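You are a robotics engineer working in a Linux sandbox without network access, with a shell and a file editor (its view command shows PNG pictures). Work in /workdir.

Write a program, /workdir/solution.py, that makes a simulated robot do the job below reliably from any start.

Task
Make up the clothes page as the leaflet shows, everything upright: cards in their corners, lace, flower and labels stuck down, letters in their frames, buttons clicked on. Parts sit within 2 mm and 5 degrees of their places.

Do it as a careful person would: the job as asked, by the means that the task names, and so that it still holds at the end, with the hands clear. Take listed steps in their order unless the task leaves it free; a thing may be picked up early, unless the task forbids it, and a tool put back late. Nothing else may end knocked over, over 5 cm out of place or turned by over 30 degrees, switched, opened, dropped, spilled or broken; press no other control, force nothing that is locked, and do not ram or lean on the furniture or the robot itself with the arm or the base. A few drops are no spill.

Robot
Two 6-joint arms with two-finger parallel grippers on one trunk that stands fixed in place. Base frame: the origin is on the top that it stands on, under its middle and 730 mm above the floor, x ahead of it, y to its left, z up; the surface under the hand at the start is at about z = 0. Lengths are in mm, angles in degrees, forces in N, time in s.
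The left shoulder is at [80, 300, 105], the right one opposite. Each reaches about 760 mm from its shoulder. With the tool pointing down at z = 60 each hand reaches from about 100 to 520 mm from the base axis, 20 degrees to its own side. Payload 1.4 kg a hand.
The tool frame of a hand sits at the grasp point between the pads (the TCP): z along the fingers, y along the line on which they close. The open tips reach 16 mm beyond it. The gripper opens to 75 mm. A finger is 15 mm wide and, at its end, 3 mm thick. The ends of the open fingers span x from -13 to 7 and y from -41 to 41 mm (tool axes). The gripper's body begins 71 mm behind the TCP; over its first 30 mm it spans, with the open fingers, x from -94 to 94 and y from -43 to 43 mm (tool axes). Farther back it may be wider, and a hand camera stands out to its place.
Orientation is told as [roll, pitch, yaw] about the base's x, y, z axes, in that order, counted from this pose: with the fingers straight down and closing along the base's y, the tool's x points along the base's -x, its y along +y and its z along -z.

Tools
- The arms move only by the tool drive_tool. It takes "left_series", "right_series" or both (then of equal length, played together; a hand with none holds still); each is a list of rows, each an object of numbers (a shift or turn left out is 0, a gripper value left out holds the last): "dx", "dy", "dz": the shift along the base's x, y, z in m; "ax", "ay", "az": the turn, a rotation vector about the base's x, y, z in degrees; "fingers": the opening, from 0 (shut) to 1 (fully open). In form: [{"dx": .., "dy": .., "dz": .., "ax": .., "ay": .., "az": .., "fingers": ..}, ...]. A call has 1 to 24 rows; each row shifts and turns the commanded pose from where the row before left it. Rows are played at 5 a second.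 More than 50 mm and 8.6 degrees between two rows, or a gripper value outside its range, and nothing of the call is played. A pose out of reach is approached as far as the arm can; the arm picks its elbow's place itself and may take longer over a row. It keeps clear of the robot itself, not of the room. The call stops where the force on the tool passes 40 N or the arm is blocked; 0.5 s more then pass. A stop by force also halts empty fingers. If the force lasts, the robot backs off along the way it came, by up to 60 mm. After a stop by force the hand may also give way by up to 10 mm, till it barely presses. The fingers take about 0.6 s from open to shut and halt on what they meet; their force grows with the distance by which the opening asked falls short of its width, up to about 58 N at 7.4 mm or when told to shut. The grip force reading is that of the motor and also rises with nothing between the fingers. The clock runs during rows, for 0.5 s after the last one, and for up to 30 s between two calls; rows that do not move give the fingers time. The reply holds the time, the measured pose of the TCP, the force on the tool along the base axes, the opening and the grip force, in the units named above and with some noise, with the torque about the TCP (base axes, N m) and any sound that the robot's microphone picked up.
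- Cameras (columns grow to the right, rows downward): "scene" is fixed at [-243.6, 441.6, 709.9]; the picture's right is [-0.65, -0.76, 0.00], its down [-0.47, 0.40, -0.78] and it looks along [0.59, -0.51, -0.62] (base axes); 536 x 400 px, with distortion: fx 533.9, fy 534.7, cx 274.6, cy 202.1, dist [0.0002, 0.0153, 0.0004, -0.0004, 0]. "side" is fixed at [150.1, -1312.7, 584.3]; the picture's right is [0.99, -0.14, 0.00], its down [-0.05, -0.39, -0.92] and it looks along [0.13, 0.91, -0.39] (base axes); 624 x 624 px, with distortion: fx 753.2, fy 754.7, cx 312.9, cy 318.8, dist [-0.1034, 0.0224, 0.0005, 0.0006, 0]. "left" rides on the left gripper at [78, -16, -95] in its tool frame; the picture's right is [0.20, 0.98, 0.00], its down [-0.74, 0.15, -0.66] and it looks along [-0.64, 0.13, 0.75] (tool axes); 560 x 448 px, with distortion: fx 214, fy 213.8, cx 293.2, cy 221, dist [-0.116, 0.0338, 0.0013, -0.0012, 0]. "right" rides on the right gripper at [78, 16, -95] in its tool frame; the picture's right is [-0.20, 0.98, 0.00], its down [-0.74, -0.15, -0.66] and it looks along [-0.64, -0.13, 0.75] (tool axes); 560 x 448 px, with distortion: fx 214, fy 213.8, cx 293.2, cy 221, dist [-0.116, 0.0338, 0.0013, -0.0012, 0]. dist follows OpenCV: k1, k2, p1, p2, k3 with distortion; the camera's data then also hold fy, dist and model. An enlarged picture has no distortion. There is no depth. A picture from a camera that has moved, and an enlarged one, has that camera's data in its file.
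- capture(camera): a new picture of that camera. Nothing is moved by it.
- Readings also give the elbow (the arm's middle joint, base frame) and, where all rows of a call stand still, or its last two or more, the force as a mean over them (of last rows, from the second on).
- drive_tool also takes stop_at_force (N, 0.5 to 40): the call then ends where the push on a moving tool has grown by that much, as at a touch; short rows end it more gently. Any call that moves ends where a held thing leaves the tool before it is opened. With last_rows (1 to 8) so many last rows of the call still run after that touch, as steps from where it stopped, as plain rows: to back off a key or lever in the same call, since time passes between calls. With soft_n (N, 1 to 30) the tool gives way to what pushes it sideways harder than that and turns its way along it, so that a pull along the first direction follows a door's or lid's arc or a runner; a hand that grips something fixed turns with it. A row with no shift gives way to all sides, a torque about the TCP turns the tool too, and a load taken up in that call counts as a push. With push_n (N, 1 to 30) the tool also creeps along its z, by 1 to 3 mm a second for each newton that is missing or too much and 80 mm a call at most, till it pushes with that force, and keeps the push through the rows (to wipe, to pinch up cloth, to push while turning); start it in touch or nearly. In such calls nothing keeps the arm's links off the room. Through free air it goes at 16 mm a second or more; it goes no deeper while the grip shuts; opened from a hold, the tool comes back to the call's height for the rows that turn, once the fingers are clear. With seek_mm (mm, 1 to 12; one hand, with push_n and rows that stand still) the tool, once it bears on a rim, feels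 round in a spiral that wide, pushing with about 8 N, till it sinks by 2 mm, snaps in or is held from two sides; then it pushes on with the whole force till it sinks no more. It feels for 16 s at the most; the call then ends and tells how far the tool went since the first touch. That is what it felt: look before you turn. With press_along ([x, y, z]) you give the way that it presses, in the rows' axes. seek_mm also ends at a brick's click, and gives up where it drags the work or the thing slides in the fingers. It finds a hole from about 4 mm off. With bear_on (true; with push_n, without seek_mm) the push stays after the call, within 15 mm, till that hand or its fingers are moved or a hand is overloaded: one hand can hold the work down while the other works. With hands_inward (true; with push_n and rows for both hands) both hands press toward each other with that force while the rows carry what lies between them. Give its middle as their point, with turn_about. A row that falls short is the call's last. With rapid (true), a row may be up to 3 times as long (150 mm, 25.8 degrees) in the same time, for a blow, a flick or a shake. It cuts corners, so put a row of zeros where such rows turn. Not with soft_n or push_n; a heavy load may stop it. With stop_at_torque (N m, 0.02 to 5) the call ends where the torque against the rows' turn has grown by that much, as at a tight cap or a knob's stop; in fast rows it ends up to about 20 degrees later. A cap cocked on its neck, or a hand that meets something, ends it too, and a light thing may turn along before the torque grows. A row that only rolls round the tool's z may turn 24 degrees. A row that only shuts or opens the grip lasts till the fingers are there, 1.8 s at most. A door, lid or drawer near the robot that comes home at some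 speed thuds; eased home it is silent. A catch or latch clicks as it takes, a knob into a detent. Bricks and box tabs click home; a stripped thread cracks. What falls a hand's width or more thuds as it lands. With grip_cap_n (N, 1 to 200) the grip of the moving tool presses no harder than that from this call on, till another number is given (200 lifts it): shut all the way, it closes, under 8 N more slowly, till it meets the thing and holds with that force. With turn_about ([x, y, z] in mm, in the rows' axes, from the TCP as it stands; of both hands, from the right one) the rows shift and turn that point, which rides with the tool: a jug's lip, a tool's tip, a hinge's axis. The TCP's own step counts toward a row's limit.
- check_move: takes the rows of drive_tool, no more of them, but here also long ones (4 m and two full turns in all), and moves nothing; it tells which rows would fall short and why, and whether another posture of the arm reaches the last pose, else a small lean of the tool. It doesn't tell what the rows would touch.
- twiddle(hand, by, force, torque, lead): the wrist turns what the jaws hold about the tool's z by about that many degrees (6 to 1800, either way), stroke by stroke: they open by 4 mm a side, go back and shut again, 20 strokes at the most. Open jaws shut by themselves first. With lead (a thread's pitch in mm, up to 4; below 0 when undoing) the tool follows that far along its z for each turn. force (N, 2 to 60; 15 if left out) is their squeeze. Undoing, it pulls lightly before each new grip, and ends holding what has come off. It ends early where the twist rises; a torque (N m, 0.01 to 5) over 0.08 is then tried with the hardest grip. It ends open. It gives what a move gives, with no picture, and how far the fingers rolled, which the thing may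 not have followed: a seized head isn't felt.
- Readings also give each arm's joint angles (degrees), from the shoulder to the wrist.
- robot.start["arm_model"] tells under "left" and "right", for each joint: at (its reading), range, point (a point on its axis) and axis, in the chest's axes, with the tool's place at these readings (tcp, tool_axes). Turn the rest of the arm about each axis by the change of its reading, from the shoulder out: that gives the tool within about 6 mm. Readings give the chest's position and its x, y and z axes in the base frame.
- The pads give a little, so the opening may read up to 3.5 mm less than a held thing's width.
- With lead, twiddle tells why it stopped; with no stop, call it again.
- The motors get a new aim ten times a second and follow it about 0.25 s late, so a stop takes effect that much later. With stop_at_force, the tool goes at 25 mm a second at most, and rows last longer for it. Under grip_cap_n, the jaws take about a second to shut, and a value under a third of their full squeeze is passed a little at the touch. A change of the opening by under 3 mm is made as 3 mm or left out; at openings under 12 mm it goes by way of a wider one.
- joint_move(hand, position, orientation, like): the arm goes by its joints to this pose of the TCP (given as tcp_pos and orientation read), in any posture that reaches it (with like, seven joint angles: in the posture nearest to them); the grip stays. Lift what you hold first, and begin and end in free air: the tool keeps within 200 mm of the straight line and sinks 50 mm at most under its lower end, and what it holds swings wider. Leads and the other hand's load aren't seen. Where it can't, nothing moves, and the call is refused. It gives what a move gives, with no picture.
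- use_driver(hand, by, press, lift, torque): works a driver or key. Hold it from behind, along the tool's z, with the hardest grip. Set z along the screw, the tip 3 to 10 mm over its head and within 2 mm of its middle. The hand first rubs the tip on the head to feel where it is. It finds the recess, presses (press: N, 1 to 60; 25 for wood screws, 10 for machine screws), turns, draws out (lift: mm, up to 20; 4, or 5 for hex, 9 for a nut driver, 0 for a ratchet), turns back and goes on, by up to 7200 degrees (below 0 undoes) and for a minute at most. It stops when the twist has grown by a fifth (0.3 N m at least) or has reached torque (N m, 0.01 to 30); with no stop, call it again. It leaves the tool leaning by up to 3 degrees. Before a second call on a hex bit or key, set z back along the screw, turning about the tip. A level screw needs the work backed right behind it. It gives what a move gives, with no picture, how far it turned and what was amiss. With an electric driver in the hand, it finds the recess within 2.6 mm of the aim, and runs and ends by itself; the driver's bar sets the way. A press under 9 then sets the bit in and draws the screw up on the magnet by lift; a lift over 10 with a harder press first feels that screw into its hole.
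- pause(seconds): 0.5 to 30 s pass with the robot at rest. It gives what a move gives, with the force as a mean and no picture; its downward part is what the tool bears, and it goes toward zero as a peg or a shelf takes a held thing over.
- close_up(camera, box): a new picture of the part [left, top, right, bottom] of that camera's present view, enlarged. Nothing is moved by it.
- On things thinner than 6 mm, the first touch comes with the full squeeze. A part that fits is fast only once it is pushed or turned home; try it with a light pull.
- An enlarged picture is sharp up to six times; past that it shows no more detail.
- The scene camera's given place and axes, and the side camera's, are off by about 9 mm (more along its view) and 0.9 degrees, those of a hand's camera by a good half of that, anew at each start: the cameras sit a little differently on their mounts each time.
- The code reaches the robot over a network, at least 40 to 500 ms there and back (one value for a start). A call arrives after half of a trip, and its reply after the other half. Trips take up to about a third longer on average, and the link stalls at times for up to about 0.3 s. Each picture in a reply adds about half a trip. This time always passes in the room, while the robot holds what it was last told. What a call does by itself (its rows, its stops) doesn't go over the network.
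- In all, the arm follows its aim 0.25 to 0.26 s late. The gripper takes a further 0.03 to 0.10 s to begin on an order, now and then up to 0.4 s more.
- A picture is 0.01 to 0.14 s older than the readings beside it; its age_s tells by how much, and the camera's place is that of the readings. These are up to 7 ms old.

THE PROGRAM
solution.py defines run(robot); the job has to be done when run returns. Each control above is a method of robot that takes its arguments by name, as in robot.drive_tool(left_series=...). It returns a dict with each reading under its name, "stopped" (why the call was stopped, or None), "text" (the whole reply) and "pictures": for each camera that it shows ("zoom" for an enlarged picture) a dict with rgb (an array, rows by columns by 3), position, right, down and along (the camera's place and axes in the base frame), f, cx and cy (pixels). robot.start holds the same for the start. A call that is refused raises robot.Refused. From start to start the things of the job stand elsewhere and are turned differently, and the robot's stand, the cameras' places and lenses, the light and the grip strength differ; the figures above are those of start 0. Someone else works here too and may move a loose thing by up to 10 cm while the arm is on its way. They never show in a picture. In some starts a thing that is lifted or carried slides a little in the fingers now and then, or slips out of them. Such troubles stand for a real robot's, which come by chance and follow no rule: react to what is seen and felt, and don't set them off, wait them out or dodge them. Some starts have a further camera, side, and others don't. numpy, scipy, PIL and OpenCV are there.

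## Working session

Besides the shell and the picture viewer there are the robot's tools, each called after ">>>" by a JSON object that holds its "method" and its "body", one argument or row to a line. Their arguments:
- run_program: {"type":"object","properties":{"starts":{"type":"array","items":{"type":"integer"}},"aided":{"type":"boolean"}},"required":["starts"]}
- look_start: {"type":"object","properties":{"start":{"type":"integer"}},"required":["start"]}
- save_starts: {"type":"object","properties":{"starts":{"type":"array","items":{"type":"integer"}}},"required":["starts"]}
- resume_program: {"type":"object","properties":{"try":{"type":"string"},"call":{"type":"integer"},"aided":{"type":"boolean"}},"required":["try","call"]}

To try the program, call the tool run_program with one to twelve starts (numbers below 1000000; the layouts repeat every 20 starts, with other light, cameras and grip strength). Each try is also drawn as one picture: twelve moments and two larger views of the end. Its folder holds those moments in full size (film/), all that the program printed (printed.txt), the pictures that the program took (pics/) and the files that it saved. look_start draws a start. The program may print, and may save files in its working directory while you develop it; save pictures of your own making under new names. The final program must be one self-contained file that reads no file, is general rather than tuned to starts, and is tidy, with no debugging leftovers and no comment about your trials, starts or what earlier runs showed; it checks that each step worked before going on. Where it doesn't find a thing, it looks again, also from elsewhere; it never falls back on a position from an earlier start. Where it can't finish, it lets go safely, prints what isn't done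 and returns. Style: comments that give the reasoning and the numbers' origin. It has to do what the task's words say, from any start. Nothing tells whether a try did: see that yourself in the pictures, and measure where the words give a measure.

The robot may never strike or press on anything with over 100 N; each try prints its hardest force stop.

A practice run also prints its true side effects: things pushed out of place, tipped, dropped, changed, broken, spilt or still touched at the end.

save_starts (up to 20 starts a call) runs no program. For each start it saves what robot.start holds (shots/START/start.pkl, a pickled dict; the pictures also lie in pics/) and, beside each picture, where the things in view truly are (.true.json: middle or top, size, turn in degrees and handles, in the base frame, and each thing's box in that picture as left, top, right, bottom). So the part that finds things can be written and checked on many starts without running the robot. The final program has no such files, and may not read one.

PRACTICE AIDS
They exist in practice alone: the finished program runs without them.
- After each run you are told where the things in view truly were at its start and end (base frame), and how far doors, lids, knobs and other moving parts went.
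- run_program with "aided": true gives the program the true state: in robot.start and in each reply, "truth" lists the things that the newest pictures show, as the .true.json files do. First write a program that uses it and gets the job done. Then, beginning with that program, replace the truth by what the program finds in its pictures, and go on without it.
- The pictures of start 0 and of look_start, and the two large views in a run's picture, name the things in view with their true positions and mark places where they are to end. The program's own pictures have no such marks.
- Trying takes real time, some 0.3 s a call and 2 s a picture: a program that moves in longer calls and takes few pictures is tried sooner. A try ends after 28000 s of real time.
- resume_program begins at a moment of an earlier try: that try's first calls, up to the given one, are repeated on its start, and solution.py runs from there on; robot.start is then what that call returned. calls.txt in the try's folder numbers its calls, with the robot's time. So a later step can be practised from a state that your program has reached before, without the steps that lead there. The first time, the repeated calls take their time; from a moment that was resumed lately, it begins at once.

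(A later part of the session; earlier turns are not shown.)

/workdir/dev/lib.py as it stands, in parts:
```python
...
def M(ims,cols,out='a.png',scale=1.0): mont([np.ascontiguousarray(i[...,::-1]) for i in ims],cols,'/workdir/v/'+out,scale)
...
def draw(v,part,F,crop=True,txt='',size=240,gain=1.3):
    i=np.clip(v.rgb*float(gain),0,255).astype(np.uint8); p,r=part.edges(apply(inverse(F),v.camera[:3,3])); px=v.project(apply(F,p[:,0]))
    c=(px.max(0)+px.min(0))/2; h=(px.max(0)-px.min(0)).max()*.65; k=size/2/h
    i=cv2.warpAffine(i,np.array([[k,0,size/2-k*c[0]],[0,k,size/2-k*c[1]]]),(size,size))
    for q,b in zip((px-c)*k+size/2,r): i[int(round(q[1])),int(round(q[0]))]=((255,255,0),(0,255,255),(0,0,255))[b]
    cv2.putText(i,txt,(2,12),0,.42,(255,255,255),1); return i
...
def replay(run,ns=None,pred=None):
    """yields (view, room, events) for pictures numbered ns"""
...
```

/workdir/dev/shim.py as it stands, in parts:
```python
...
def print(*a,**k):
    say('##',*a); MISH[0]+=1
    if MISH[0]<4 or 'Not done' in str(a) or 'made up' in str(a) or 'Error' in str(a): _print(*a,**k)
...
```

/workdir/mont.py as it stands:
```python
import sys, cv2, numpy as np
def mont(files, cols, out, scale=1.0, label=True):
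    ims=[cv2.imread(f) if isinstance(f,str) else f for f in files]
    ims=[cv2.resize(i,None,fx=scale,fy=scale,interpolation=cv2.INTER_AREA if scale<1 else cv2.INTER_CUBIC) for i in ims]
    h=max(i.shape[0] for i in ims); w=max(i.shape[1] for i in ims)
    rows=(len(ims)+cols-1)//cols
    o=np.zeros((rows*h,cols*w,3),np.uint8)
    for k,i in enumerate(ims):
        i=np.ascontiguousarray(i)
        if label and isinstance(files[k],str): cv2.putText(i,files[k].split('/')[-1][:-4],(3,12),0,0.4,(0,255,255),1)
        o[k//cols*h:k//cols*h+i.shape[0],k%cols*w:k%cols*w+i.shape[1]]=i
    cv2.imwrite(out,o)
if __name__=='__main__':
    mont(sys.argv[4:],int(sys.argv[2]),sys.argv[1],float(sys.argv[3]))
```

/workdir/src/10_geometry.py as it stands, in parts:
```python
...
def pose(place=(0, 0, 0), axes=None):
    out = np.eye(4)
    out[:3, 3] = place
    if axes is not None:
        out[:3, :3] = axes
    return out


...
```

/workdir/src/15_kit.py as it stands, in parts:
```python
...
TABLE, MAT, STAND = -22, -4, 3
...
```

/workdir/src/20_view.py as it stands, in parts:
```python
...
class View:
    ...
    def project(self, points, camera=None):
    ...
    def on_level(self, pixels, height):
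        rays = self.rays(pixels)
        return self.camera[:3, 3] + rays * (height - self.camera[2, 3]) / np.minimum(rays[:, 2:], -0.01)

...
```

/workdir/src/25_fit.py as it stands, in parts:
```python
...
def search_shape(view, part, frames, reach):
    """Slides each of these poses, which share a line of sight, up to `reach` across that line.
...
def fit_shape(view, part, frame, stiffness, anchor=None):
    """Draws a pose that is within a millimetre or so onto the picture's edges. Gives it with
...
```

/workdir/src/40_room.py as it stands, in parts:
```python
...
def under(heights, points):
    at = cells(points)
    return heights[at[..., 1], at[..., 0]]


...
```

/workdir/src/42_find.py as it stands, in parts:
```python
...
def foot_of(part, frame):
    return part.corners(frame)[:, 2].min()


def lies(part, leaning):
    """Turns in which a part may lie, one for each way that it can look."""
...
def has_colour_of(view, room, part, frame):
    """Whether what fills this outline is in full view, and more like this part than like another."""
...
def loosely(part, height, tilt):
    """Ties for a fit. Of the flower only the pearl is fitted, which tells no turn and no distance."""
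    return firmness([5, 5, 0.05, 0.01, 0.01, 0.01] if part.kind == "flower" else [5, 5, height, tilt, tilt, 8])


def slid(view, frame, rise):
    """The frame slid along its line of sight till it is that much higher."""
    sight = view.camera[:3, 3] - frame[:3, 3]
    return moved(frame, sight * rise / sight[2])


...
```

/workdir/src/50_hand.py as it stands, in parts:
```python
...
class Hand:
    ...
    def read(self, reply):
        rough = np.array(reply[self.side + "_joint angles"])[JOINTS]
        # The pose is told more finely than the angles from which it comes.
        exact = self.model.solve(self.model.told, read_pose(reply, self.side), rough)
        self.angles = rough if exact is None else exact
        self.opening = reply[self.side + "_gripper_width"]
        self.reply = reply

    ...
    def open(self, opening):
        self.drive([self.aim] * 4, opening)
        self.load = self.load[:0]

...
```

```bash
cd /workdir && cat src/50_hand.py src/65_move.py
```

```text
# ---------------------------------------------------------------------------------------------
# One arm with its gripper and camera
# ---------------------------------------------------------------------------------------------

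# The motors hold like springs of 80 N m/rad (arm) and 10 N m/rad (wrist); here in N mm/degree^2.
STIFFNESS = np.array([80, 80, 80, 10, 10, 10]) * 1000 * DEGREE ** 2
# A joint sticks until its aim is this many degrees ahead of it.
FRICTION = np.array([0.3, 0.65, 0.43, 0.45, 0.45, 0.35])
USUAL_LAG = FRICTION * (1, -1, -1, 1, 1, 1)
SHOULDER = np.eye(6)[1]
HOVER = 35
# Parts of a hand camera's picture: all that is clear of the gripper; the jaws with the page
# before them; the fingertips alone.
WIDE_BOX, JAWS_BOX, TIPS_BOX = (130, 20, 460, 284), (190, 90, 410, 266), (240, 155, 360, 251)


class Mishap(Exception):
    """A step did not go as planned, so the hand has to get clear and look again."""


def pointing(place, yaw, tilt=0.0, lean=0.0):
    """Hand pose. At yaw 0 the jaws close along X and the camera looks on from -Y; a positive
    tilt lowers the camera's side."""
    down = np.array([[0, -1, 0], [-1, 0, 0], [0, 0, -1.0]])
    return pose(place, rot(0, 0, yaw) @ rot(0, lean, 0) @ rot(tilt, 0, 0) @ down)


class Hand:
    def __init__(self, robot, side, room):
        self.robot, self.side, self.room = robot, side, room
        self.outward = 1 if side == "right" else -1
        self.model = ArmModel(robot.start, side)
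        self.lens = View(robot.start["pictures"][side], np.eye(4))
        self.white = np.ones(3, np.float32)
        self.read(robot.start)
        self.aim = self.angles.copy()
        self.lag = USUAL_LAG             # angles less aim, after settle()
        self.drift = np.eye(4)           # true pose = drift @ modelled pose, hereabouts
        self.views = []                  # the pictures taken hereabouts
        self.load = np.zeros((0, 3))     # corners of the held part, in the hand frame
        self.clicks = 0
        self.parked = False

    def call(self, control, **arguments):
        reply = getattr(self.robot, control)(**arguments)
        self.clicks += any(sound in reply["text"] for sound in ("click", "snap"))
        return reply

    def read(self, reply):
        rough = np.array(reply[self.side + "_joint angles"])[JOINTS]
        # The pose is told more finely than the angles from which it comes.
        exact = self.model.solve(self.model.told, read_pose(reply, self.side), rough)
        self.angles = rough if exact is None else exact
        self.opening = reply[self.side + "_gripper_width"]
        self.reply = reply

    def frame(self):
        return self.drift @ self.model.hand(self.angles)[0]

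    def foot(self):
        """Where the arm stands."""
        return apply(self.model.stand(), self.model.points[0])[:2]

    def drive(self, path, opening=None, **options):
        """Leads the motors' aim through these angles, one row each."""
        rows, last = [], self.model.told(self.aim)[0]
        for angles in path:
            tool = self.model.told(angles)[0]
            step = gap(last, tool)
            count = int(max(norm(step[:3]) / 49, norm(step[3:]) / 8.5)) + 1
            values = np.r_[step[:3] / 1000, step[3:]] / count
            rows += [dict(zip(("dx", "dy", "dz", "ax", "ay", "az"), values.tolist())) for _ in range(count)]
            last = tool
        if opening is not None:
            rows[0]["fingers"] = float(np.clip(opening / FULL_OPENING, 0, 1))
        self.parked = False
        for first in range(0, len(rows), 24):
            self.read(self.call("drive_tool", **{self.side + "_series": rows[first:first + 24]}, **options))
            if self.reply["stopped"]:
                # A stop sets the motors' aim to where they are.
                self.aim = self.angles.copy()
                raise Mishap(f"the {self.side} arm was stopped: {self.reply['stopped']}")
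        self.aim = np.array(path[-1])

    def travel(self, goal, opening=None):
        """Goes to a pose in free air, by the joints, lifted at the shoulder over what is in the way."""
        self.drift, self.views = np.eye(4), []
        end = self.model.postures(goal)[0]
        step = gap(self.model.hand(self.aim)[0], goal)
        count = int(max(norm(step[:3]) / 35, np.abs(end - self.aim).max() / 7.5, norm(step[3:]) / 7.5)) + 2
        path = np.linspace(self.aim, end, 3 * count + 1)
        hands, slopes = zip(*map(self.model.hand, path))
        points = np.vstack([jaws(max(self.opening, opening or 0)), BODY, self.load])
        short = np.clip(14 - headroom(grown(self.room.heights(), 10), hands, points), 0, 80)
        lift = np.minimum(np.maximum.accumulate(short), np.maximum.accumulate(short[::-1])[::-1])
        lift = maximum_filter1d(lift, 7) / np.minimum(np.array(slopes)[:, 2, 1], -3)
        path = list((path + np.outer(lift, SHOULDER))[::3])
        self.drive(path[:int(lift[0] < -1)] + path + [end] * 2, opening)
        if np.abs(self.angles - end).max() > 8:
            raise Mishap(f"the {self.side} arm fell short of its goal")

    def settle(self, goal):
        """Goes to a nearby pose. Friction leaves each joint short by the same angle every time
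        that it comes from the same side, so all of them come in slowly from a posture 20 mm up."""
        angles = self.model.solve(self.model.hand, inverse(self.drift) @ goal, self.angles)
        if angles is None or (angles < self.model.low).any() or (angles > self.model.high).any():
            raise Mishap(f"the {self.side} arm does not reach")
        slopes = self.model.hand(angles)[1]
        back = np.array([1.1, -1.7, -1.3, 0, 0, 1.5])
        back[3:5] = -np.linalg.solve(slopes[:2, 3:5], slopes[:2] @ back)
        self.drive([angles - self.lag + back * share for share in (1, 1, 0.7, 0.45, 0.25, 0.1, 0, 0, 0)])
        self.lag = np.clip(self.lag + 0.6 * (self.angles - angles), USUAL_LAG - 0.7, USUAL_LAG + 0.7)

    def settle_within(self, goal, across, up):
        for _ in range(6):
            self.settle(goal)
            miss = gap(self.frame(), goal)
            if norm(miss[:2]) < across and abs(miss[2]) < up:
                return
        self.lag = USUAL_LAG
        raise Mishap(f"the {self.side} hand does not get to its place")

    def lift(self, height):
        """Goes straight up. Each joint's aim first takes up its friction, so that all start together."""
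        start = self.model.hand(self.angles)[0]
        ends = [raised(start, height * share) for share in (0, 0.1, 0.25, 0.45, 0.7, 1)]
        path = self.model.postures(ends)
        path = np.clip(path + self.angles - path[0], self.model.low + 1, self.model.high - 1)
        self.drive(path + FRICTION * np.clip((path[-1] - path[0]) * HOVER / height, -1, 1))

    def lower(self, depth):
        """Lets the hand down by the shoulder alone; the other joints stick and add no error."""
        goal = self.aim - depth * SHOULDER / self.model.hand(self.angles)[1][2, 1]
        self.drive([*np.linspace(self.aim, goal, int(depth / 2) + 2)[1:], goal, goal])

    def descent(self):
        """The step that a millimetre of lower() makes."""
        slopes = self.model.hand(self.angles)[1][:, 1]
        return slopes / -slopes[2]

    def press(self, resting, force):
        """Winds the motors' springs up from the aim `resting`, so that they push straight down."""
        goal = resting - force * self.model.hand(self.angles)[1][2] / STIFFNESS
        self.drive([*np.linspace(self.aim, goal, 4)[1:], goal, goal, goal])

    def shut(self, force):
        self.drive([self.aim] * 5, 0, grip_cap_n=force)

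    def open(self, opening):
        self.drive([self.aim] * 4, opening)
        self.load = self.load[:0]

    def look(self, box=None, part=None):
        """A picture, placed by the arm's model and then by the mat's grid and the page's dots."""
        if box is None:
            picture = self.call("capture", camera=self.side)["pictures"][self.side]
        else:
            picture = self.call("close_up", camera=self.side, box=[int(edge) for edge in box])["pictures"]["zoom"]
        model = self.model
        camera, slopes = model.camera(self.angles)
        view = View(picture, self.drift @ camera)
        view.white, view.relief = self.white, self.room.heights(without=part)
        hide_gripper(view, model.fingertips, self.opening)
        if len(model.sightings) < 5 and not find_page(view):
            return view
        scatter = model.scatter(slopes)
        doubt = np.linalg.inv(self.views[-1].ties) if self.views else slopes @ model.doubt @ slopes.T + 4 * scatter
        view.ties = np.linalg.inv(doubt + scatter)
        # Once the page has been seen, it counts rather than the mat, on which it may have shifted.
        if not any(earlier.dots for earlier in self.views):
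            view.bars = fit_grid(view)
        view.dots = fit_dots(view, find_dots(view, 104))
        if not self.views and (view.dots > 30 or view.bars > 24):
            model.learn(self.angles, view.camera)
        self.drift = view.camera @ inverse(model.camera(self.angles)[0])
        self.views.append(view)
        return view

    def box(self, spot, radius):
        """The part of the picture that shows this much round a spot."""
        pixels = self.lens.project(spot + radius * np.c_[circle(8), np.zeros(8)], self.frame() @ inverse(self.model.fingertips))
        low, high = pixels.min(axis=0) - 8, pixels.max(axis=0) + 8
        half = self.lens.size / 2 * np.clip(((high - low) / self.lens.size).max(), 1 / 6, 0.7)
        middle = np.clip((low + high) / 2, half, self.lens.size - half)
        return np.r_[middle - half, middle + half]

    def vantage(self, spot, height, yaws, slant=0.35):
        """(cost, hand pose) for looking down on a spot, past the fingers, from about this height,
        slant and one of these sides; the cost is infinite if there is no such pose."""
        eye = inverse(self.model.fingertips)[:3, 3]
        hands, costs = [], []
        for yaw, turn, tilt in itertools.product(yaws, range(-45, 46, 15), range(-20, 41, 10)):
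            axes, ahead = pointing(spot, yaw + turn, tilt)[:3, :3], rot(0, 0, yaw + turn)[:, 1]
            for back, extra in itertools.product((-0.1, 0.15, 0.35, 0.55, 0.8, 1.1), (0, -25, 25, 50)):
                if 2 < np.degrees(np.arctan(back)) - tilt < 24:
                    hands.append(pose(spot + (height + extra) * (UP - back * ahead) - axes @ eye, axes))
                    costs.append(abs(turn) / 4 + abs(tilt) / 2 + 40 * abs(back - slant) + abs(extra) / 2)
        room = headroom(grown(self.room.heights(), 10), hands, np.vstack([jaws(12), jaws(FULL_OPENING), BODY]))
        costs = np.where((self.model.spare(hands) > 4) & (room > 15), costs, np.inf)
        return costs.min(), hands[costs.argmin()]

    def calibrate(self):
        """Looks at the page from all round, which shows the arm's errors, and at the fingertips."""
        out, whites = self.outward, []
        for x, y, z, yaw, tilt, lean in ((50, -40, 80, 10, 0, 0), (20, -50, 65, 0, 0, 0), (70, -20, 65, 50, 10, 8),
                                         (60, 0, 50, 95, 25, 0), (50, 20, 50, 135, 0, -8), (30, 0, 40, 90, -10, 0),
                                         (20, -20, 40, 40, 25, -10), (10, -30, 50, -40, -5, 10),
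                                         (0, -10, 50, -55, 20, 0), (0, 0, 35, 0, 25, 0)):
            goal = pointing((out * x, y, z if self.model.sightings else 80), out * yaw, tilt, out * lean)
            nearer = [moved(goal, (out * 8 * k, -6 * k, 0)) for k in range(25)]
            reached = self.model.spare(nearer) > 4
            if reached.any():
                self.travel(nearer[reached.argmax()], 12)
                view = self.look(WIDE_BOX)
                if view.dots > 30:
                    whites.append(page_white(view))
        if len(whites) < 5:
            raise Mishap(f"the {self.side} camera does not find the page")
        self.white = np.median(whites, axis=0)
        self.model.fingertips = inverse(moved(np.eye(4), self.model.errors[14:])) @ self.model.fingertips
        self.travel(pointing((-14 + out * 43, -72, 27), 0), 38)
        self.model.fingertips = measure_fingertips(self.look(TIPS_BOX), self.model.fingertips, self.opening)

    def park(self):
        if not self.parked:
            self.travel(pointing((*self.foot() + (self.outward * 150, 150), 120), -self.outward * 45, 15))
            self.parked = True


# ---------------------------------------------------------------------------------------------
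# One move of one part
# ---------------------------------------------------------------------------------------------

# Newtons. Cards buckle and the flower crushes in a hard grip; a button must not slip as it is pushed on.
GRIPS = {"card": 12, "lace": 15, "flower": 12, "label": 25, "tile": 30, "button": 50}
GLUE_PRESS, CLICK_PRESSES = 9, (10, 14, 18, 22, 26, 30)


class Handling:
    def __init__(self, part, move):
        self.part, self.move, self.hand = part, move, move.hand
        self.held = None       # the part's pose in the hand frame
        self.taken_at = None

    def carry_out(self):
        try:
            self.take()
            if self.move.final:
                self.put()
            else:
                self.lay(self.move.target @ self.move.grasp, foot_of(self.part, self.move.target), self.move.release)
        except Mishap:
            self.part.failed_grasps.append(self.move.index)
            self.get_clear()
            raise

    def take(self):
        hand, part, move = self.hand, self.part, self.move
        goal = move.source @ move.grasp
        hand.travel(raised(goal, HOVER), move.width + 2 * move.slack)
        hand.settle(raised(goal, part.corners()[:, 2].max() + 9 - goal[2, 3]))
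        seen, share = track(hand.look(WIDE_BOX, part), part, part.pose, loosely(part, 0.2, 0.3),
                            np.outer((-3, 0, 3), UP), 8)
        if share < POOR_FIT:
            raise Mishap("it is not where it was seen")
        source, part.pose = seen @ inverse(part.pose) @ move.source, seen
        hand.settle_within(source @ move.grasp, min(1.3, move.slack / 2), 0.7 if part.is_flat else 1)
        hand.shut(GRIPS[part.kind])
        if not -4 < hand.opening - move.width < 2:
            raise Mishap(f"the fingers closed to {hand.opening} mm on its {move.width} mm")

        # The pads have centred and squared it, and it still lies at its known height.
        view, frame, meant = hand.look(JAWS_BOX, part), hand.frame(), inverse(move.grasp)
        guess = frame @ moved(meant, gap(meant, inverse(frame) @ source) * (1, 0, 1, 0, 1, 0))
        ties = firmness([9, 0.5, 9, 1, 9, 1], frame[:3, :3]) + loosely(part, 0.2, 3 if part.tumbles else 0.4)
        seen, share = track(view, part, guess, ties, np.zeros((1, 3)), 3)
        self.held = inverse(frame) @ (guess if share < POOR_FIT else seen)
        self.taken_at = frame, foot_of(part, part.pose), move.slack
        hand.load, part.pose = part.corners(self.held), None
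        hand.lift(HOVER)

    def holds(self):
        return self.held is not None and self.hand.opening > self.move.width - 5

    def watch(self, box=JAWS_BOX):
        """The held part's pose in the hand frame, by a new picture."""
        hand, part = self.hand, self.part
        if not self.holds():
            raise Mishap("it slipped out of the fingers")
        view, frame = hand.look(box, part), hand.frame()
        guess, axes = frame @ self.held, frame[:3, :3]
        free = np.repeat([1, 0.01 if part.kind == "flower" else 1], 3)
        seen, share = track(view, part, guess, firmness(free * (1, 0.5, 0.6 if part.is_flat else 0.2, 0.5, 1, 0.5), axes))
        if share < GOOD_FIT:
            # It may have slid or swung between the pads; the farther, the clearer that has to show.
            other, more = track(view, part, guess, firmness(free * (5, 0.5, 4, 0.5, 15, 0.5), axes),
                                np.outer(range(-30, 31, 5), axes[:, 1]), 12)
            if more - norm(gap(guess, other)) / 130 > max(FAIR_FIT, share + 0.05):
                seen, share, self.held = other, more, inverse(frame) @ other
        if share < POOR_FIT:
            raise Mishap("it can't be made out between the fingers")
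        return inverse(frame) @ seen

    def put(self):
        hand, part = self.hand, self.part
        place = self.move.target
        if part.base:
            # What it is glued on has a little play; half way suits both that and the page.
            place = moved(place, gap(part.place, part.base.pose @ inverse(part.base.place) @ part.place)
                          * (0.5, 0.5, 0, 0, 0, 0.5))
        hand.travel(raised(place @ self.move.grasp, HOVER))
        hand.clicks = 0
        for _ in range(3):
            if self.seat(place, self.line_up(place)):
                break
            hand.lift(12)
        else:
            raise Mishap("it does not go in")
        self.let_go(self.move.release)
        if part.base and part.is_flat:
            self.press_down(place)

    def line_up(self, place):
        """Brings the part to just over its place, from where lower() will land it. Gives its height."""
        hand, part = self.hand, self.part
        # The height at which it first meets something, and the gap kept above that.
        meets, clear = (0, 3.4) if part.base else (STUD_HEIGHT if part.kind == "button" else RIM_HEIGHT, 2.8)
        held, goal = self.watch(WIDE_BOX), raised(place, meets + 9)
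        for attempt in range(10):
            if headroom(hand.room.heights(), place @ inverse(held), np.vstack([jaws(self.move.width), BODY])) < -0.7:
                raise Mishap("it sits so in the fingers that they would touch down first")
            hand.settle(goal @ inverse(held))
            held, descent = self.watch(), hand.descent()
            now = hand.frame() @ held
            height = now[2, 3] - place[2, 3]
            miss = gap(moved(now, descent * (height - meets)), place)
            if (height < meets + clear + 2.5 and norm(miss[:2]) < 0.5 + 0.06 * attempt
                    and (part.tumbles or abs(miss[5]) < 0.7)):
                return height
            goal = moved(raised(place, meets), -descent * clear)
        raise Mishap("it can't be lined up with its place")

    def seat(self, place, height):
        """Lands the part and presses it home. Gives False if it came down on a rim or a stud."""
        hand, part = self.hand, self.part
        part.stuck = part.base is not None      # glue holds from the first touch
        hand.lower(height + 4)
        resting = hand.aim
        hand.press(resting, GLUE_PRESS if part.base else 3)
        hand.press(resting, -2)
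        if part.base:
            part.fast = True
            return True
        part.stuck = part.kind == "button" and hand.clicks > 0
        if not part.stuck:
            held = self.watch()
            miss = gap(place, hand.frame() @ held)
            if norm(miss[:2]) > 1.5 or miss[2] > (2.2 if part.kind == "button" else 1.3):
                return False
        if part.kind == "button":
            part.stuck = True
            for force in CLICK_PRESSES:
                hand.press(resting, force)
                if hand.clicks:
                    break
            hand.press(resting, 0)
            part.fast = hand.clicks > 0
        return True

    def let_go(self, slack):
        self.hand.open(self.move.width + 2 * slack)
        self.part.pose, self.held = self.hand.frame() @ self.held, None
        self.hand.lift(HOVER)

    def press_down(self, place):
        """Presses a glued part down with the fingertips."""
        hand = self.hand
        goal = pose(place[:3, 3], (place @ self.move.grasp)[:3, :3])
        tips = apply(goal, [(FINGER_FRONT, 0, 0), (FINGER_BACK, 0, 0)])
        tip = tips[tips[:, 2] < tips[:, 2].min() + 0.5].mean(axis=0)
        goal = moved(goal, place[:3, 3] + UP * self.part.size[2] / 2 - tip)
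        hand.open(6)
        hand.settle(moved(goal, -6 * hand.descent()))
        hand.lower(hand.frame()[2, 3] - goal[2, 3] + 4)
        resting = hand.aim
        hand.press(resting, GLUE_PRESS)
        hand.press(resting, -2)
        hand.lift(HOVER)

    def lay(self, goal, level, slack):
        """Sets the part down on that level, with the hand at about this pose."""
        hand = self.hand
        goal = raised(goal, level - foot_of(self.part, goal @ self.held))
        hand.travel(raised(goal, HOVER))
        hand.settle(moved(goal, -7 * hand.descent()))
        hand.lower(hand.frame()[2, 3] - goal[2, 3] + 1.5)
        self.let_go(slack)

    def get_clear(self):
        """After a mishap: what is still held goes back to where it lay, and the hand rises."""
        hand, part = self.hand, self.part
        for _ in range(3):
            try:
                if self.holds() and not part.stuck:
                    hand.lift(20)
                # By now empty fingers have had the time to shut.
                if self.holds() and not part.stuck:
                    self.lay(*self.taken_at)
                elif self.held is not None:
                    self.let_go(self.move.release)
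                else:
                    hand.open(max(hand.opening + 4, self.move.width + 2 * self.move.slack))
                    hand.lift(HOVER)
                return
            except Mishap as mishap:
                print(f"{part.name}: {mishap}")
```

```bash
cd /workdir && cat src/60_plan.py src/45_fingers.py src/30_model.py; cat dev/lib.py dev/ed.py lg show
```

```text
# ---------------------------------------------------------------------------------------------
# Which hand takes a part how, and whether it has to be set down and taken anew on the way
# ---------------------------------------------------------------------------------------------

TIP_CLEARANCE = 1.2        # over a flat part's underside, which keeps the fingers off the glue
TILT_STEP = 5
SLACKS = {6: 0, 3.5: 1.5, 2: 6}    # room between an open finger and the part, and what it costs
MOVE_COST = 10             # all costs are in tenths of the bother of one more move

Move = collections.namedtuple("Move", "hand index grasp width source slack target release final")


@functools.lru_cache
def grasps(kind):
    """Hand poses in a part's frame, indexed [way of closing, tilt, offset]; their widths and costs."""
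    size, ways = SHAPES[kind].size, [rot(0, 0, yaw) for yaw in (0, 90, 180, 270)]
    if kind in ("tile", "button"):
        ways += [rot(0, 90, 0), rot(0, -90, 0)]
        # Fingers that reach past the middle hold best; shallow grips get into tight places.
        offsets = [((x, 0, depth), abs(x) + cost) for x in (0, -3, 3)
                   for depth, cost in ((2.5, 0), (0.5, 0.4), (-1.5, 2), (-3.5, 6))]
        upright = np.array([[pointing((0, 0, 0), 0, tilt) @ pose(offset) for offset, _ in offsets]
                            for tilt in range(0, 360, TILT_STEP)])
        costs = [cost for _, cost in offsets]
    else:
        pad = np.array([(x, 0, -h) for h in np.arange(0, 12, 0.5) for x in np.arange(FINGER_BACK - h, FINGER_FRONT, 0.4)])
        lowest = -size[2] / 2 + (6 if kind == "flower" else TIP_CLEARANCE)
        upright, shifts = [], (0, -2, 2, -4.5, 4.5)
        for tilt in range(-35, 36, TILT_STEP):
            hand = pointing((0, 0, 0), 0, tilt)
            hand = raised(hand, lowest - apply(hand, pad)[:, 2].min())
            touching = apply(hand, pad)
            middle = touching[touching[:, 2] < size[2] / 2, 1].mean()
            upright.append([moved(hand, (0, shift - middle, 0)) for shift in shifts])
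        costs = np.abs(shifts) / 2
    hands = np.array([pose(axes=way) @ upright for way in ways])
    widths = np.round(abs(hands[..., :3, 1]) @ size)
    return hands, widths, np.where(widths < FULL_OPENING - 12, costs, np.inf)


class Planner:
    def __init__(self, room, hands, part):
        self.hands, self.part = hands, part
        self.heights = room.heights(without=part)
        self.tight, self.wide = grown(self.heights, 2), grown(self.heights, 10)
        self.grasps, self.widths, self.costs = grasps(part.kind)

    def ease(self, frame, final=False):
        """What it costs each hand to use each grasp on the part at this pose, and the slack for it."""
        costs, slacks = np.full((len(self.hands), *self.widths.shape), np.inf), np.zeros(self.widths.shape)
        for width in np.unique(self.widths[np.isfinite(self.costs)]):
            usable = (self.widths == width) & (self.grasps[..., :3, 2] @ frame[2, :3] < -np.cos(42 * DEGREE))
            if not usable.any():
                continue
            poses = frame @ self.grasps[usable]
            body = headroom(self.wide, poses, BODY)
            shut = headroom(self.tight, poses, jaws(width))
            rooms = np.minimum(shut, [headroom(self.tight, poses, jaws(width + 2 * slack)) for slack in SLACKS])
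            cramped = np.where(rooms > 0.7, np.maximum(2.5 - rooms, 0) + np.c_[list(SLACKS.values())], np.inf)
            slacks[usable] = np.array(list(SLACKS))[cramped.argmin(axis=0)]
            tilt = np.degrees(np.arcsin(-poses[:, 2, 0]))
            # With the camera's side low, it looks into the hand's own shadow.
            cost = cramped.min(axis=0) + abs(tilt) / 12 + final * np.maximum(tilt - 15, 0) / 4
            cost += np.where(body > 4, np.maximum(12 - body, 0) / 3, np.inf)
            for k, hand in enumerate(self.hands):
                spare = np.minimum(hand.model.spare(poses), hand.model.spare(pose(UP * HOVER) @ poses))
                costs[k][usable] = cost + np.where(spare > 3, np.maximum(9 - spare, 0) / 3, np.inf)
        return costs, slacks

    def best_of(self, frames, final=False):
        """ease() over several (pose, cost) that would all do, and which one is best for each grasp."""
        costs, slacks = zip(*(self.ease(frame, final) for frame, _ in frames))
        costs = np.array([cost + extra for cost, (_, extra) in zip(costs, frames)])
        choice = costs.argmin(axis=0)
        return costs.min(axis=0), lambda index: (frames[choice[index]][0], slacks[choice[index]][index[1:]])

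    def spins(self, frame):
        """A button is the same however it is turned about its axis."""
        turns = range(0, 90, 10) if self.part.kind == "button" else (0,)
        return [(frame @ pose(axes=rot(0, 0, turn)), 0) for turn in turns]

    def rests(self):
        """Poses in which a tile or button may be set down: each way up, at a clear spot before
        each arm and at one between the arms."""
        feet = np.array([hand.foot() for hand in self.hands])
        level = grown(self.heights, 28) + grown(-self.heights, 28) == 0
        crowded = grown(self.heights, 115) - self.heights
        wishes = [foot + (-130 * hand.outward, 230) for foot, hand in zip(feet, self.hands)] + [feet.mean(axis=0) + (0, 75)]
        for wish in wishes:
            spots = sheet(wish - 120, wish + 120, 6).reshape(-1, 3)
            spots[:, 2] = under(self.heights, spots)
            usable = under(level, spots) & np.isin(spots[:, 2], (TABLE, MAT)) & (spots[:, 1] > feet[0, 1] + 50)
            costs = np.where(usable, norm(spots[:, :2] - wish, axis=1) + 2 * under(crowded, spots), np.inf)
            spot = spots[costs.argmin()]
            x, y = min(spot[:2] - feet, key=norm)
            for axes in Rotation.create_group("O").as_matrix()[:24 * usable.any()]:
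                frame = pose(spot, rot(0, 0, np.arctan2(y, x) / DEGREE) @ axes)
                yield raised(frame, spot[2] - foot_of(self.part, frame))

    def set_downs(self, rest):
        """ease() at a rest, and the same for getting there: the hand tilts too little to turn a
        part over, so it may let go of it on an edge, well short of where it would topple."""
        costs, slacks = self.ease(rest)
        most = (35 if abs(rest[2, 2]) > 0.5 else 20) // TILT_STEP
        tips = np.arange(-most, most + 1)
        tipped = np.array([np.roll(costs, -tip, axis=2) + (tip / 2) ** 2 + abs(tip) / 2 for tip in tips])
        choice = tips[tipped.argmin(axis=0)].astype(np.int8)

        def target(index):
            _, way, tilt, offset = index
            like = way, (tilt + choice[index]) % costs.shape[2], offset
            frame = rest @ self.grasps[like] @ inverse(self.grasps[index[1:]])
            return raised(frame, foot_of(self.part, rest) - foot_of(self.part, frame)), slacks[like]
        return costs, tipped.min(axis=0) + norm(rest[:3, 3] - self.part.pose[:3, 3]) / 200, target

    def next_move(self, aside=False):
        """The first move of the cheapest way to the part's place, or just to a clear spot."""
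        part = self.part
        # A part that is taken a little askew squares itself up between the fingers.
        skews = [(moved(part.pose, (0, 0, 0, 0, 0, yaw)), 8) for yaw in (-12, 12) if part.kind == "tile"]
        taking, source = self.best_of(self.spins(part.pose) + skews)
        taking = taking + self.costs + MOVE_COST
        for index in part.failed_grasps:
            taking[index[:2]] += 4
        placing, target = self.best_of(self.spins(part.place), final=True)
        options = [] if aside else [(taking + placing, target, True)]

        if part.tumbles and (aside or options[0][0].min() > 2.4 * MOVE_COST):
            rests = [self.set_downs(rest) for rest in self.rests()]
            remaining = np.zeros(len(rests))
            onward = placing
            for _ in range(0 if aside else 4):
                remaining = [(retaking + self.costs + onward).min() + MOVE_COST for retaking, _, _ in rests]
                onward = np.min([placing] + [laying + rest for (_, laying, _), rest in zip(rests, remaining)], axis=0)
            options += [(taking + laying + rest, target, False) for (_, laying, target), rest in zip(rests, remaining)]

        costs, target, final = min(options, key=lambda option: option[0].min(), default=(taking + np.inf, None, None))
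        if not np.isfinite(costs.min()):
            return None
        index = np.unravel_index(costs.argmin(), costs.shape)
        return Move(self.hands[index[0]], index, self.grasps[index[1:]], self.widths[index[1:]],
                    *source(index), *target(index), final)


def hide_gripper(view, fingertips, opening):
    """Marks the pixels that show the camera's own gripper."""
    pieces = [finger(opening, heights) * (1, side, 1) for side in (1, -1) for heights in ((0.6, 28), (28, 66, 80))]
    half = max(48, opening / 2 + 25)
    pieces.append(np.array(list(itertools.product((-94, 8), (-half, 0, half), (-68, -125)))))
    for piece in pieces:
        pixels = view.project(apply(view.camera @ fingertips, piece))
        cv2.fillConvexPoly(view.clear, cv2.convexHull(np.int32(pixels)), 0)
    view.clear = cv2.erode(view.clear, disc(2 + view.focal[0] / 300), borderValue=0)


def measure_fingertips(view, fingertips, opening):
    """Corrects the hand frame in the camera by the dark fingertips in front of the light page."""
    # Seen from the camera, each rounded end peaks 1.8 mm out from its pad and 1.2 mm up.
    peaks = np.array([(FINGER_FRONT, side * (opening / 2 + 1.8), -1.2) for side in (1, -1)])
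    window = sheet((-5, -5), (5, 5), 0.05)[..., [2, 0, 1]]
    found = []
    for peak in peaks:
        pixels = view.project(apply(view.camera @ fingertips, peak + window))
        grey = blur(view.at(view.rgb, pixels)[..., 1], 2)
        rows, columns = np.nonzero(cv2.threshold(grey, 0, 1, cv2.THRESH_BINARY_INV | cv2.THRESH_OTSU)[1])
        if not len(rows) or not 30 < rows.max() < 170:
            return fingertips
        found.append(pixels[rows.max(), int(columns[rows > rows.max() - 10].mean())])
    return robust_fit(lambda hand: (view.project(apply(view.camera @ hand, peaks)) - found).ravel(),
                      fingertips, np.diag(np.array([1, 1, 1, 0.4, 0.4, 0.4]) ** -2), 0.8, rounds=12)


def page_white(view):
    """The colour that this camera gives to the page where it is well lit."""
    pixels = view.project(DOTS + (DOT_PITCH / 2, 0, 0))
    values = view.at(view.rgb, pixels)[view.at(view.clear, pixels) > 0].astype(np.float32) + BLACK
    return np.median(values[values[:, 1] >= np.median(values[:, 1])], axis=0)


# ---------------------------------------------------------------------------------------------
# Where the hand truly is
# ---------------------------------------------------------------------------------------------

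JOINTS = [0, 1, 3, 4, 5, 6]    # the third of the seven readings is a filler
TIP_BEYOND_TCP = 16
STRAIGHT_ELBOW = 30            # nearer to straight, the elbow has little leverage left
# Where the search for the page begins: in the middle of the space that both hands reach.
BASE_GUESS = pose((-45, -330, -22), rot(0, 0, 90))


class ArmModel:
    """Maps motor angles to the true pose of the hand camera in the page frame.

    The readings are off by degrees, so the arm's stand, the joints' zeros, the wrist's sag and
    the camera's mount are fitted to the poses that the page's dots give."""

    # How far the 6 stand, 6 zero, 2 sag and 6 mount figures may be off (mm, degrees).
    DOUBT = np.array([150, 60, 15, 1, 1, 5] + [3] * 6 + [0.3] * 2 + [5] * 3 + [0.6] * 3, float)
    # Play between motor and link, which no reading shows (degrees).
    PLAY = np.array([0.13, 0.04, 0.04, 0.06, 0.12, 0.08])

    def __init__(self, start, side):
        told = start["arm_model"][side]
        chest = pose(start["chest position"], np.array(start["chest axes"]).T)
        self.at = np.array(told["at"])[JOINTS]
        self.low, self.high = np.array(told["range"])[JOINTS].T
        self.points = apply(chest, np.array(told["point"])[JOINTS])
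        axes = np.array(told["axis"])[JOINTS] @ chest[:3, :3].T
        self.axes = axes / norm(axes, axis=1)[:, None]
        self.tool = chest @ pose(told["tcp"], rot(turn_of(np.array(told["tool_axes"]).T)))
        self.mount = inverse(read_pose(start, side)) @ camera_pose(start["pictures"][side])
        self.fingertips = inverse(self.mount) @ pose((0, 0, TIP_BEYOND_TCP))
        self.errors = np.zeros(len(self.DOUBT))
        self.doubt = np.diag(self.DOUBT ** 2)
        self.sightings = []

    def chain(self, angles):
        """Tool pose, and a point on and the direction of each joint axis, in the base frame."""
        axes, shift, points, directions = np.eye(3), np.zeros(3), [], []
        for point, axis, angle in zip(self.points, self.axes, angles - self.at):
            points.append(axes @ point + shift)
            directions.append(axes @ axis)
            axes = axes @ cv2.Rodrigues(axis * (angle * DEGREE))[0]
            shift = points[-1] - axes @ point
        return pose(shift, axes) @ self.tool, np.array(points), np.array(directions)

    @staticmethod
    def jacobian(place, points, directions):
        """Step of a frame at `place` per degree of each joint."""
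        arm = place - points
        sweep = (directions[:, [1, 2, 0]] * arm[:, [2, 0, 1]]
                 - directions[:, [2, 0, 1]] * arm[:, [1, 2, 0]])
        return np.vstack([sweep.T * DEGREE, directions.T])

    def told(self, angles):
        """The TCP as the robot itself reckons it, and its Jacobian."""
        tool, points, directions = self.chain(angles)
        return tool, self.jacobian(tool[:3, 3], points, directions)

    def camera(self, angles):
        """True camera pose, and its slopes by the fitted figures."""
        _, points, directions = self.chain(angles)
        # The hand's weight hangs about 1.6 times as far out from the wrist as the roll joint.
        levers = self.jacobian(points[3] + 1.6 * (points[5] - points[3]), points, directions)[2, 3:5]
        true = angles + self.errors[6:12]
        true[3:5] += self.errors[12:14] * levers
        tool, points, directions = self.chain(true)
        stand = self.stand()
        camera = stand @ tool @ self.mount @ moved(np.eye(4), self.errors[14:])
        joints = self.jacobian(camera[:3, 3], apply(stand, points), directions @ stand[:3, :3].T)
        by_stand = np.eye(6)
        by_stand[:3, 3:] = -cross_matrix(camera[:3, 3] - stand[:3, 3]) * DEGREE
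        by_mount = np.kron(np.eye(2), camera[:3, :3])
        return camera, np.hstack([by_stand, joints, joints[:, 3:5] * levers, by_mount])

    def stand(self):
        return moved(BASE_GUESS, self.errors[:6])

    def hand(self, angles):
        """True hand frame (tool axes, origin between the fingertips), and its Jacobian."""
        camera, slopes = self.camera(angles)
        hand = camera @ self.fingertips
        joints = slopes[:, 6:12].copy()
        joints[:3] -= cross_matrix(hand[:3, 3] - camera[:3, 3]) @ joints[3:] * DEGREE
        return hand, joints

    def scatter(self, slopes):
        """Covariance of one camera pose: the joints' play, and what the model leaves out."""
        play = slopes[:, 6:12] * self.PLAY
        return play @ play.T + np.diag([0.25] * 3 + [0.05] * 3) ** 2

    def learn(self, angles, camera):
        """Adds one true camera pose and refits the errors to all of them."""
        self.sightings.append((angles, camera))
        for _ in range(3 if len(self.sightings) < 6 else 1):
            known, pull = np.diag(self.DOUBT ** -2), -self.errors / self.DOUBT ** 2
            for seen_at, seen in self.sightings:
                guess, slopes = self.camera(seen_at)
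                miss, weight = gap(guess, seen), np.linalg.inv(self.scatter(slopes))
                if len(self.sightings) > 6:
                    weight = weight / max(1, miss @ weight @ miss / 20)
                known += slopes.T @ weight @ slopes
                pull += slopes.T @ weight @ miss
            self.doubt = np.linalg.inv(known)
            self.errors = self.errors + self.doubt @ pull

    @staticmethod
    def solve(forward, goal, angles):
        """Damped Newton inverse of `forward`; None if the goal is beyond the arm's length."""
        weights = np.array([1, 1, 1, 3.5, 3.5, 3.5])
        for _ in range(25):
            now, slopes = forward(angles)
            miss, slopes = gap(now, goal) * weights, slopes * weights[:, None]
            if norm(miss) < 0.01:
                return angles
            change = slopes.T @ np.linalg.solve(slopes @ slopes.T + 0.002 * np.eye(6), miss)
            angles = angles + change * min(1, 30 / np.abs(change).max())
        return None

    def postures(self, hands):
        """Motor angles for many true hand poses at once, in closed form.

        Shoulder, elbow and wrist pitch turn in one upright plane, and the last two axes meet
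        in a point of that plane."""
        shoulder_at = np.array([0, 0, 90, 90, 90, 0.0])
        tool, points, directions = self.chain(shoulder_at)
        wrist = np.r_[points[5, :2], points[4, 2]]
        hand_in_tool = self.mount @ moved(np.eye(4), self.errors[14:]) @ self.fingertips
        tools = inverse(self.stand()) @ np.reshape(hands, (-1, 4, 4)) @ inverse(hand_in_tool)
        centre = tools[:, :3, :3] @ apply(inverse(tool), wrist) + tools[:, :3, 3] - points[0]
        swing = np.arctan2(centre[:, 1], centre[:, 0])
        in_plane = Rotation.from_rotvec(-swing[:, None] * UP).as_matrix() @ tools[:, :3, :3]
        pitch, lean, roll = Rotation.from_matrix(in_plane @ tool[:3, :3].T).as_euler("YXZ").T

        # In the plane, a link is a complex number (up + i * out) that a joint turns.
        upper, fore, last, first = ((b - a) @ (1j, 0, 1) for a, b in (
            points[1:3], points[2:4], (points[3], wrist), points[0:2]))
        span = centre[:, 2] + 1j * norm(centre[:, :2], axis=1) - first - last * np.exp(1j * pitch)
        cosine = (abs(span) ** 2 - abs(upper) ** 2 - abs(fore) ** 2) / (2 * abs(upper * fore))
        elbow = np.arccos(np.clip(cosine, -1, 1)) - np.angle(fore / upper)
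        shoulder = np.angle(span / (upper + fore * np.exp(1j * elbow)))
        turns = np.degrees(np.c_[swing, shoulder, elbow, pitch - shoulder - elbow, lean, roll])
        senses = np.sign(directions[range(6), [2, 1, 1, 1, 0, 2]])
        return shoulder_at + turns * senses - self.errors[6:12]

    def spare(self, hands):
        """Degrees left to the nearest joint limit; the stretched elbow counts as one."""
        angles = self.postures(hands)
        # Both a joint's reading and its true angle have to stay within its range.
        low = np.maximum(self.low - np.minimum(self.errors[6:12], 0), [-110, -88, STRAIGHT_ELBOW, -88, 2, -118])
        return np.minimum(angles - low, self.high - np.maximum(self.errors[6:12], 0) - angles).min(axis=1)
import os
os.environ['OMP_NUM_THREADS']=os.environ['OPENBLAS_NUM_THREADS']='1'
import sys, glob, pickle, time, json; sys.path[:0]=['/workdir/dev','/workdir']
for f in sorted(glob.glob('/workdir/src/*.py')): exec(compile(open(f).read(),f,'exec'))
from mont import mont
for f in glob.glob('/workdir/v/a.png'): os.remove(f)
from vis0 import grid as gridlab, save, load
np.set_printoptions(precision=2, suppress=True, linewidth=170)
def start(i): return pickle.load(open(f'/workdir/shots/{i}/start.pkl','rb'))
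def orth(v,F,x0,x1,y0,y1,res,step=None,lab=1,gain=1):
    o=cv2.remap(v.rgb,np.float32(v.project(apply(F,sheet((x0,y0),(x1,y1),res)[::-1]))),None,cv2.INTER_CUBIC)
    o=np.clip(o*float(gain),0,255).astype(np.uint8)
    return gridlab(o,x0,y1,res,step,lab) if step else o
def M(ims,cols,out='a.png',scale=1.0): mont([np.ascontiguousarray(i[...,::-1]) for i in ims],cols,'/workdir/v/'+out,scale)
def views7():
    log=load('007_start0'); S=start(0); E=pickle.load(open('/workdir/dev/err0.pkl','rb')); V={}; models={}
    for s in E: models[s]=ArmModel(S,s); models[s].errors=E[s]
    for k,e in enumerate(log):
        if e['kind']!='pic': continue
        m=models[e['side']]; q=m.solve(m.told,camera_pose(e['pic'])@inverse(m.mount),e['q']); c,sl=m.camera(q); v=View(e['pic'],c)
        v.n=fit_dots(v,find_dots(v,104),np.linalg.inv(m.scatter(sl))); v.e=e; V[k]=v
        if e['tag']=='n': last=v
        elif not v.n and last.n: v.camera=last.camera
    return V,models
def getview(e):
    v=View.__new__(View); v.__dict__.update(e['view']); v.rgb=cv2.imdecode(v.rgb,1); v.clear=np.ones(v.rgb.shape[:2],np.uint8); v.e=e; v.relief=FLOOR; return v
FLOOR=Room([]).floor
S10=(1,2,6,7,9,12,14,16,18)
def pics(run,*t): return [getview(e) for e in load(run) if e['kind']=='pic' and tuple(e['tag'][:len(t)])==t]
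def truth(s):
    T=pickle.load(open(f'/workdir/runs/010_start{s}/start.pkl','rb'))['truth']; Y=[t for t in T if t['name']=='style card'][0]['centre'][1]-205
    return [dict(t,p=np.array([Y-t['centre'][1],t['centre'][0]-336.5,t['centre'][2]-22.])) for t in T]
def prepared(run):
    V=pics(run); W={}; Tp={}
    for side in ('left','right'):
        mine=[v for v in V if v.e['side']==side]
        t=[v for v in mine if v.e['tag']==('tips',)][0]; Tp[side]=measure_fingertips(t,t.e['tips'],t.e['w'])
        for v in mine: v.tips=Tp[side]; hide_gripper(v,Tp[side],v.e['w'])
        w=np.median([page_white(v) for v in mine if v.e['tag']==('cal',) and v.dots],axis=0)
        for v in mine: v.white=w
    return V
NAMES='outfit floral style brands lace flower grey red black C L O T H E S'.split()
def draw(v,part,F,crop=True,txt='',size=240,gain=1.3):
    i=np.clip(v.rgb*float(gain),0,255).astype(np.uint8); p,r=part.edges(apply(inverse(F),v.camera[:3,3])); px=v.project(apply(F,p[:,0]))
    c=(px.max(0)+px.min(0))/2; h=(px.max(0)-px.min(0)).max()*.65; k=size/2/h
    i=cv2.warpAffine(i,np.array([[k,0,size/2-k*c[0]],[0,k,size/2-k*c[1]]]),(size,size))
    for q,b in zip((px-c)*k+size/2,r): i[int(round(q[1])),int(round(q[0]))]=((255,255,0),(0,255,255),(0,0,255))[b]
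    cv2.putText(i,txt,(2,12),0,.42,(255,255,255),1); return i
def cached():
    f='/tmp/v10.pkl'
    if not os.path.exists(f): pickle.dump({s:[(v.tips,v.white) for v in prepared(f'010_start{s}')] for s in S10},open(f,'wb'))
    C=pickle.load(open(f,'rb'))
    for s in S10:
        V=pics(f'010_start{s}')
        for v,(t,w) in zip(V,C[s]):
            v.tips,v.white=t,w
            if v.e['tag'][0]!='cal': hide_gripper(v,t,v.e['w'])
        yield s,V,truth(s)
def stream(run):
    with open(f'/workdir/runs/{run}/log.pk','rb') as f:
        for _ in range(100000):
            try: yield pickle.load(f)
            except Exception: return
def replay(run,ns=None,pred=None):
    """yields (view, room, events) for pictures numbered ns"""
    P=kit(); room=Room(P); cur=None; ev=[]
    def make():
        v=getview(cur); hide_gripper(v,cur['tips'],cur['w']); v.n=cur['n']
        for p,F in zip(P,cur['poses']): p.pose=F
        v.part=None
        for e in ev:
            v.part=p=[p for p in P if p.name==e['part']][0]
            if e['marks'] is not None: p.marks=e['marks']
            p.top_known=e.get('top',True)
        v.relief=room.heights(v.part); return v,room,ev
    ok=lambda: cur is not None and (ns is None or cur['n'] in ns) and (pred is None or pred(cur,ev))
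    for e in stream(run):
        if e['kind']=='room': room.fixed,room.clutter=np.float32(e['fixed']),np.float32(e['clutter'])
        if e['kind'] in('rec','track'): ev.append(e)
        if e['kind']=='pic':
            if ok(): yield make()
            cur,ev=e,[]
            if ns is not None and e['n']>max(ns): return
    if ok(): yield make()
def shot(v,ev,w=420,gain=1.25):
    i=np.clip(v.rgb*gain,0,255).astype(np.uint8); k=w/i.shape[1]; i=cv2.resize(i,None,fx=k,fy=k,interpolation=cv2.INTER_AREA)
    for e in ev[-1:]:
        F=e['out'] if e['out'] is not None else e['args'][0] if e['kind']=='track' else None
        if F is not None:
            p,r=v.part.edges(apply(inverse(F),v.camera[:3,3]))
            for q in (v.project(apply(F,p[:,0]))+.5)*k-.5:
                x,y=np.int32(np.round(q))
                if 0<=x<i.shape[1] and 0<=y<i.shape[0]: i[y,x]=(255,255,0) if e['out'] is not None else (255,0,0)
    cv2.putText(i,f'{v.n} {v.part.name if v.part else ""}',(2,12),0,.45,(0,255,255),1); return i
def sub(f,*pairs):
    import glob
    f,=glob.glob(f'/workdir/src/{f}*.py') if f[0].isdigit() else [f]
    s=open(f).read()
    for a,b in zip(pairs[::2],pairs[1::2]):
        if '…' in a:
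            x,y=a.split('…'); assert s.count(x)==1,(x,s.count(x)); i=s.index(x); j=s.index(y,i+len(x)) if y else len(s)
            s=s[:i]+b+s[j:]
        else:
            assert s.count(a)==1,(a,s.count(a)); s=s.replace(a,b)
    open(f,'w').write(s)
#!/bin/sh
# usage: lg run from to [grep -v pattern]
grep -v "joints allow a turn about the tool's z of: [^'\"]*\"\] None" runs/$1/log.txt | sed "s/\"\(left\|right\) joints allow[^\"]*\"//; s/  */ /g; s/\[ /[/g; s/ \]/]/g; s/\.\([] ]\)/\1/g; s/-0\([] ]\)/0\1/g" | grep -v "text \[, .stops so far[^,]*,[^,]*\] None" | awk -v a=$2 -v b=$3 '$1>=a && $1<=b' | grep -Ev "${4:-zzzz}" | cut -c1-190
#!/usr/bin/env python
# usage: sh run n n n [run n ...] [w=420] [c=3]
exec(open('/workdir/dev/lib.py').read())
A=[a for a in sys.argv[1:] if '=' not in a]; O=dict(a.split('=') for a in sys.argv[1:] if '=' in a); R={}
for a in A:
    if '_' in a: r=R.setdefault(a,[])
    else: r.append(int(a))
M([shot(v,ev,int(O.get('w',420)),float(O.get('g',1.25))) for run,ns in R.items() for v,room,ev in replay(run,ns)],int(O.get('c',3)))
```

```bash
cd /workdir && cat > /tmp/b.py <<'E'
exec(open('/workdir/dev/lib.py').read())
ims=[]
def dbg(view, room, part, point, reach, on_stand):
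    pixel = view.project(point)
    ground = np.concatenate([view.on_level(pixel, height) for height in (8, TABLE)])
    levels = {STAND} if on_stand else {*under(room.floor, ground), *under(view.relief, ground)}
    frames = [pose(view.on_level(pixel, level - foot_of(part, pose(axes=axes)))[0], axes) for level in levels for axes in lies(part, False)]
    found = search_shape(view, part, frames, reach)
    print(part.name,levels,on_stand)
    for score,frame in found[:2]:
        if on_stand: frame = slid(view, frame, STAND - foot_of(part, frame))
        f,share=fit_shape(view,part,frame,loosely(part, 0.5 if on_stand else 3,0.3))
        print('  ',round(score,2),round(share,2),f[:3,3],f[:3,2],has_colour_of(view,room,part,f))
        ims.append(draw(view,part,f,txt=f'{score:.2f} {share:.2f}',size=300))
        break
for run,ns in (('012_start36',[70,101]),('012_start22',[58,68])):
    for v,room,ev in replay(run,ns):
        for e in ev:
            if e['kind']=='rec': dbg(v,room,v.part,*e['args'])
M(ims,3)
E
python /tmp/b.py
```

```text
button 1 {np.float32(-22.0)} False
   0.55 0.41 [ -18.86 -168.55  -15.8 ] [ 0.16 -0.99 -0.  ] True
button 2 {np.float32(-22.0)} False
   0.52 0.45 [ -21.01 -168.48  -16.19] [-0.01 -1.   -0.  ] True
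flower {3} True
   0.5 1.0 [-194.69  -79.19   11.  ] [-0.  0.  1.] False
flower {np.float32(-4.0)} False
   0.51 0.88 [-197.59  -79.12    3.19] [-0. -0.  1.] False
flower {3} True
   0.48 0.5 [-199.61  -82.64   11.  ] [-0. -0.  1.] True
flower {np.float32(-4.0)} False
   0.46 0.0 [-190.54  -74.73   14.17] [0.74 0.67 0.  ] True
```

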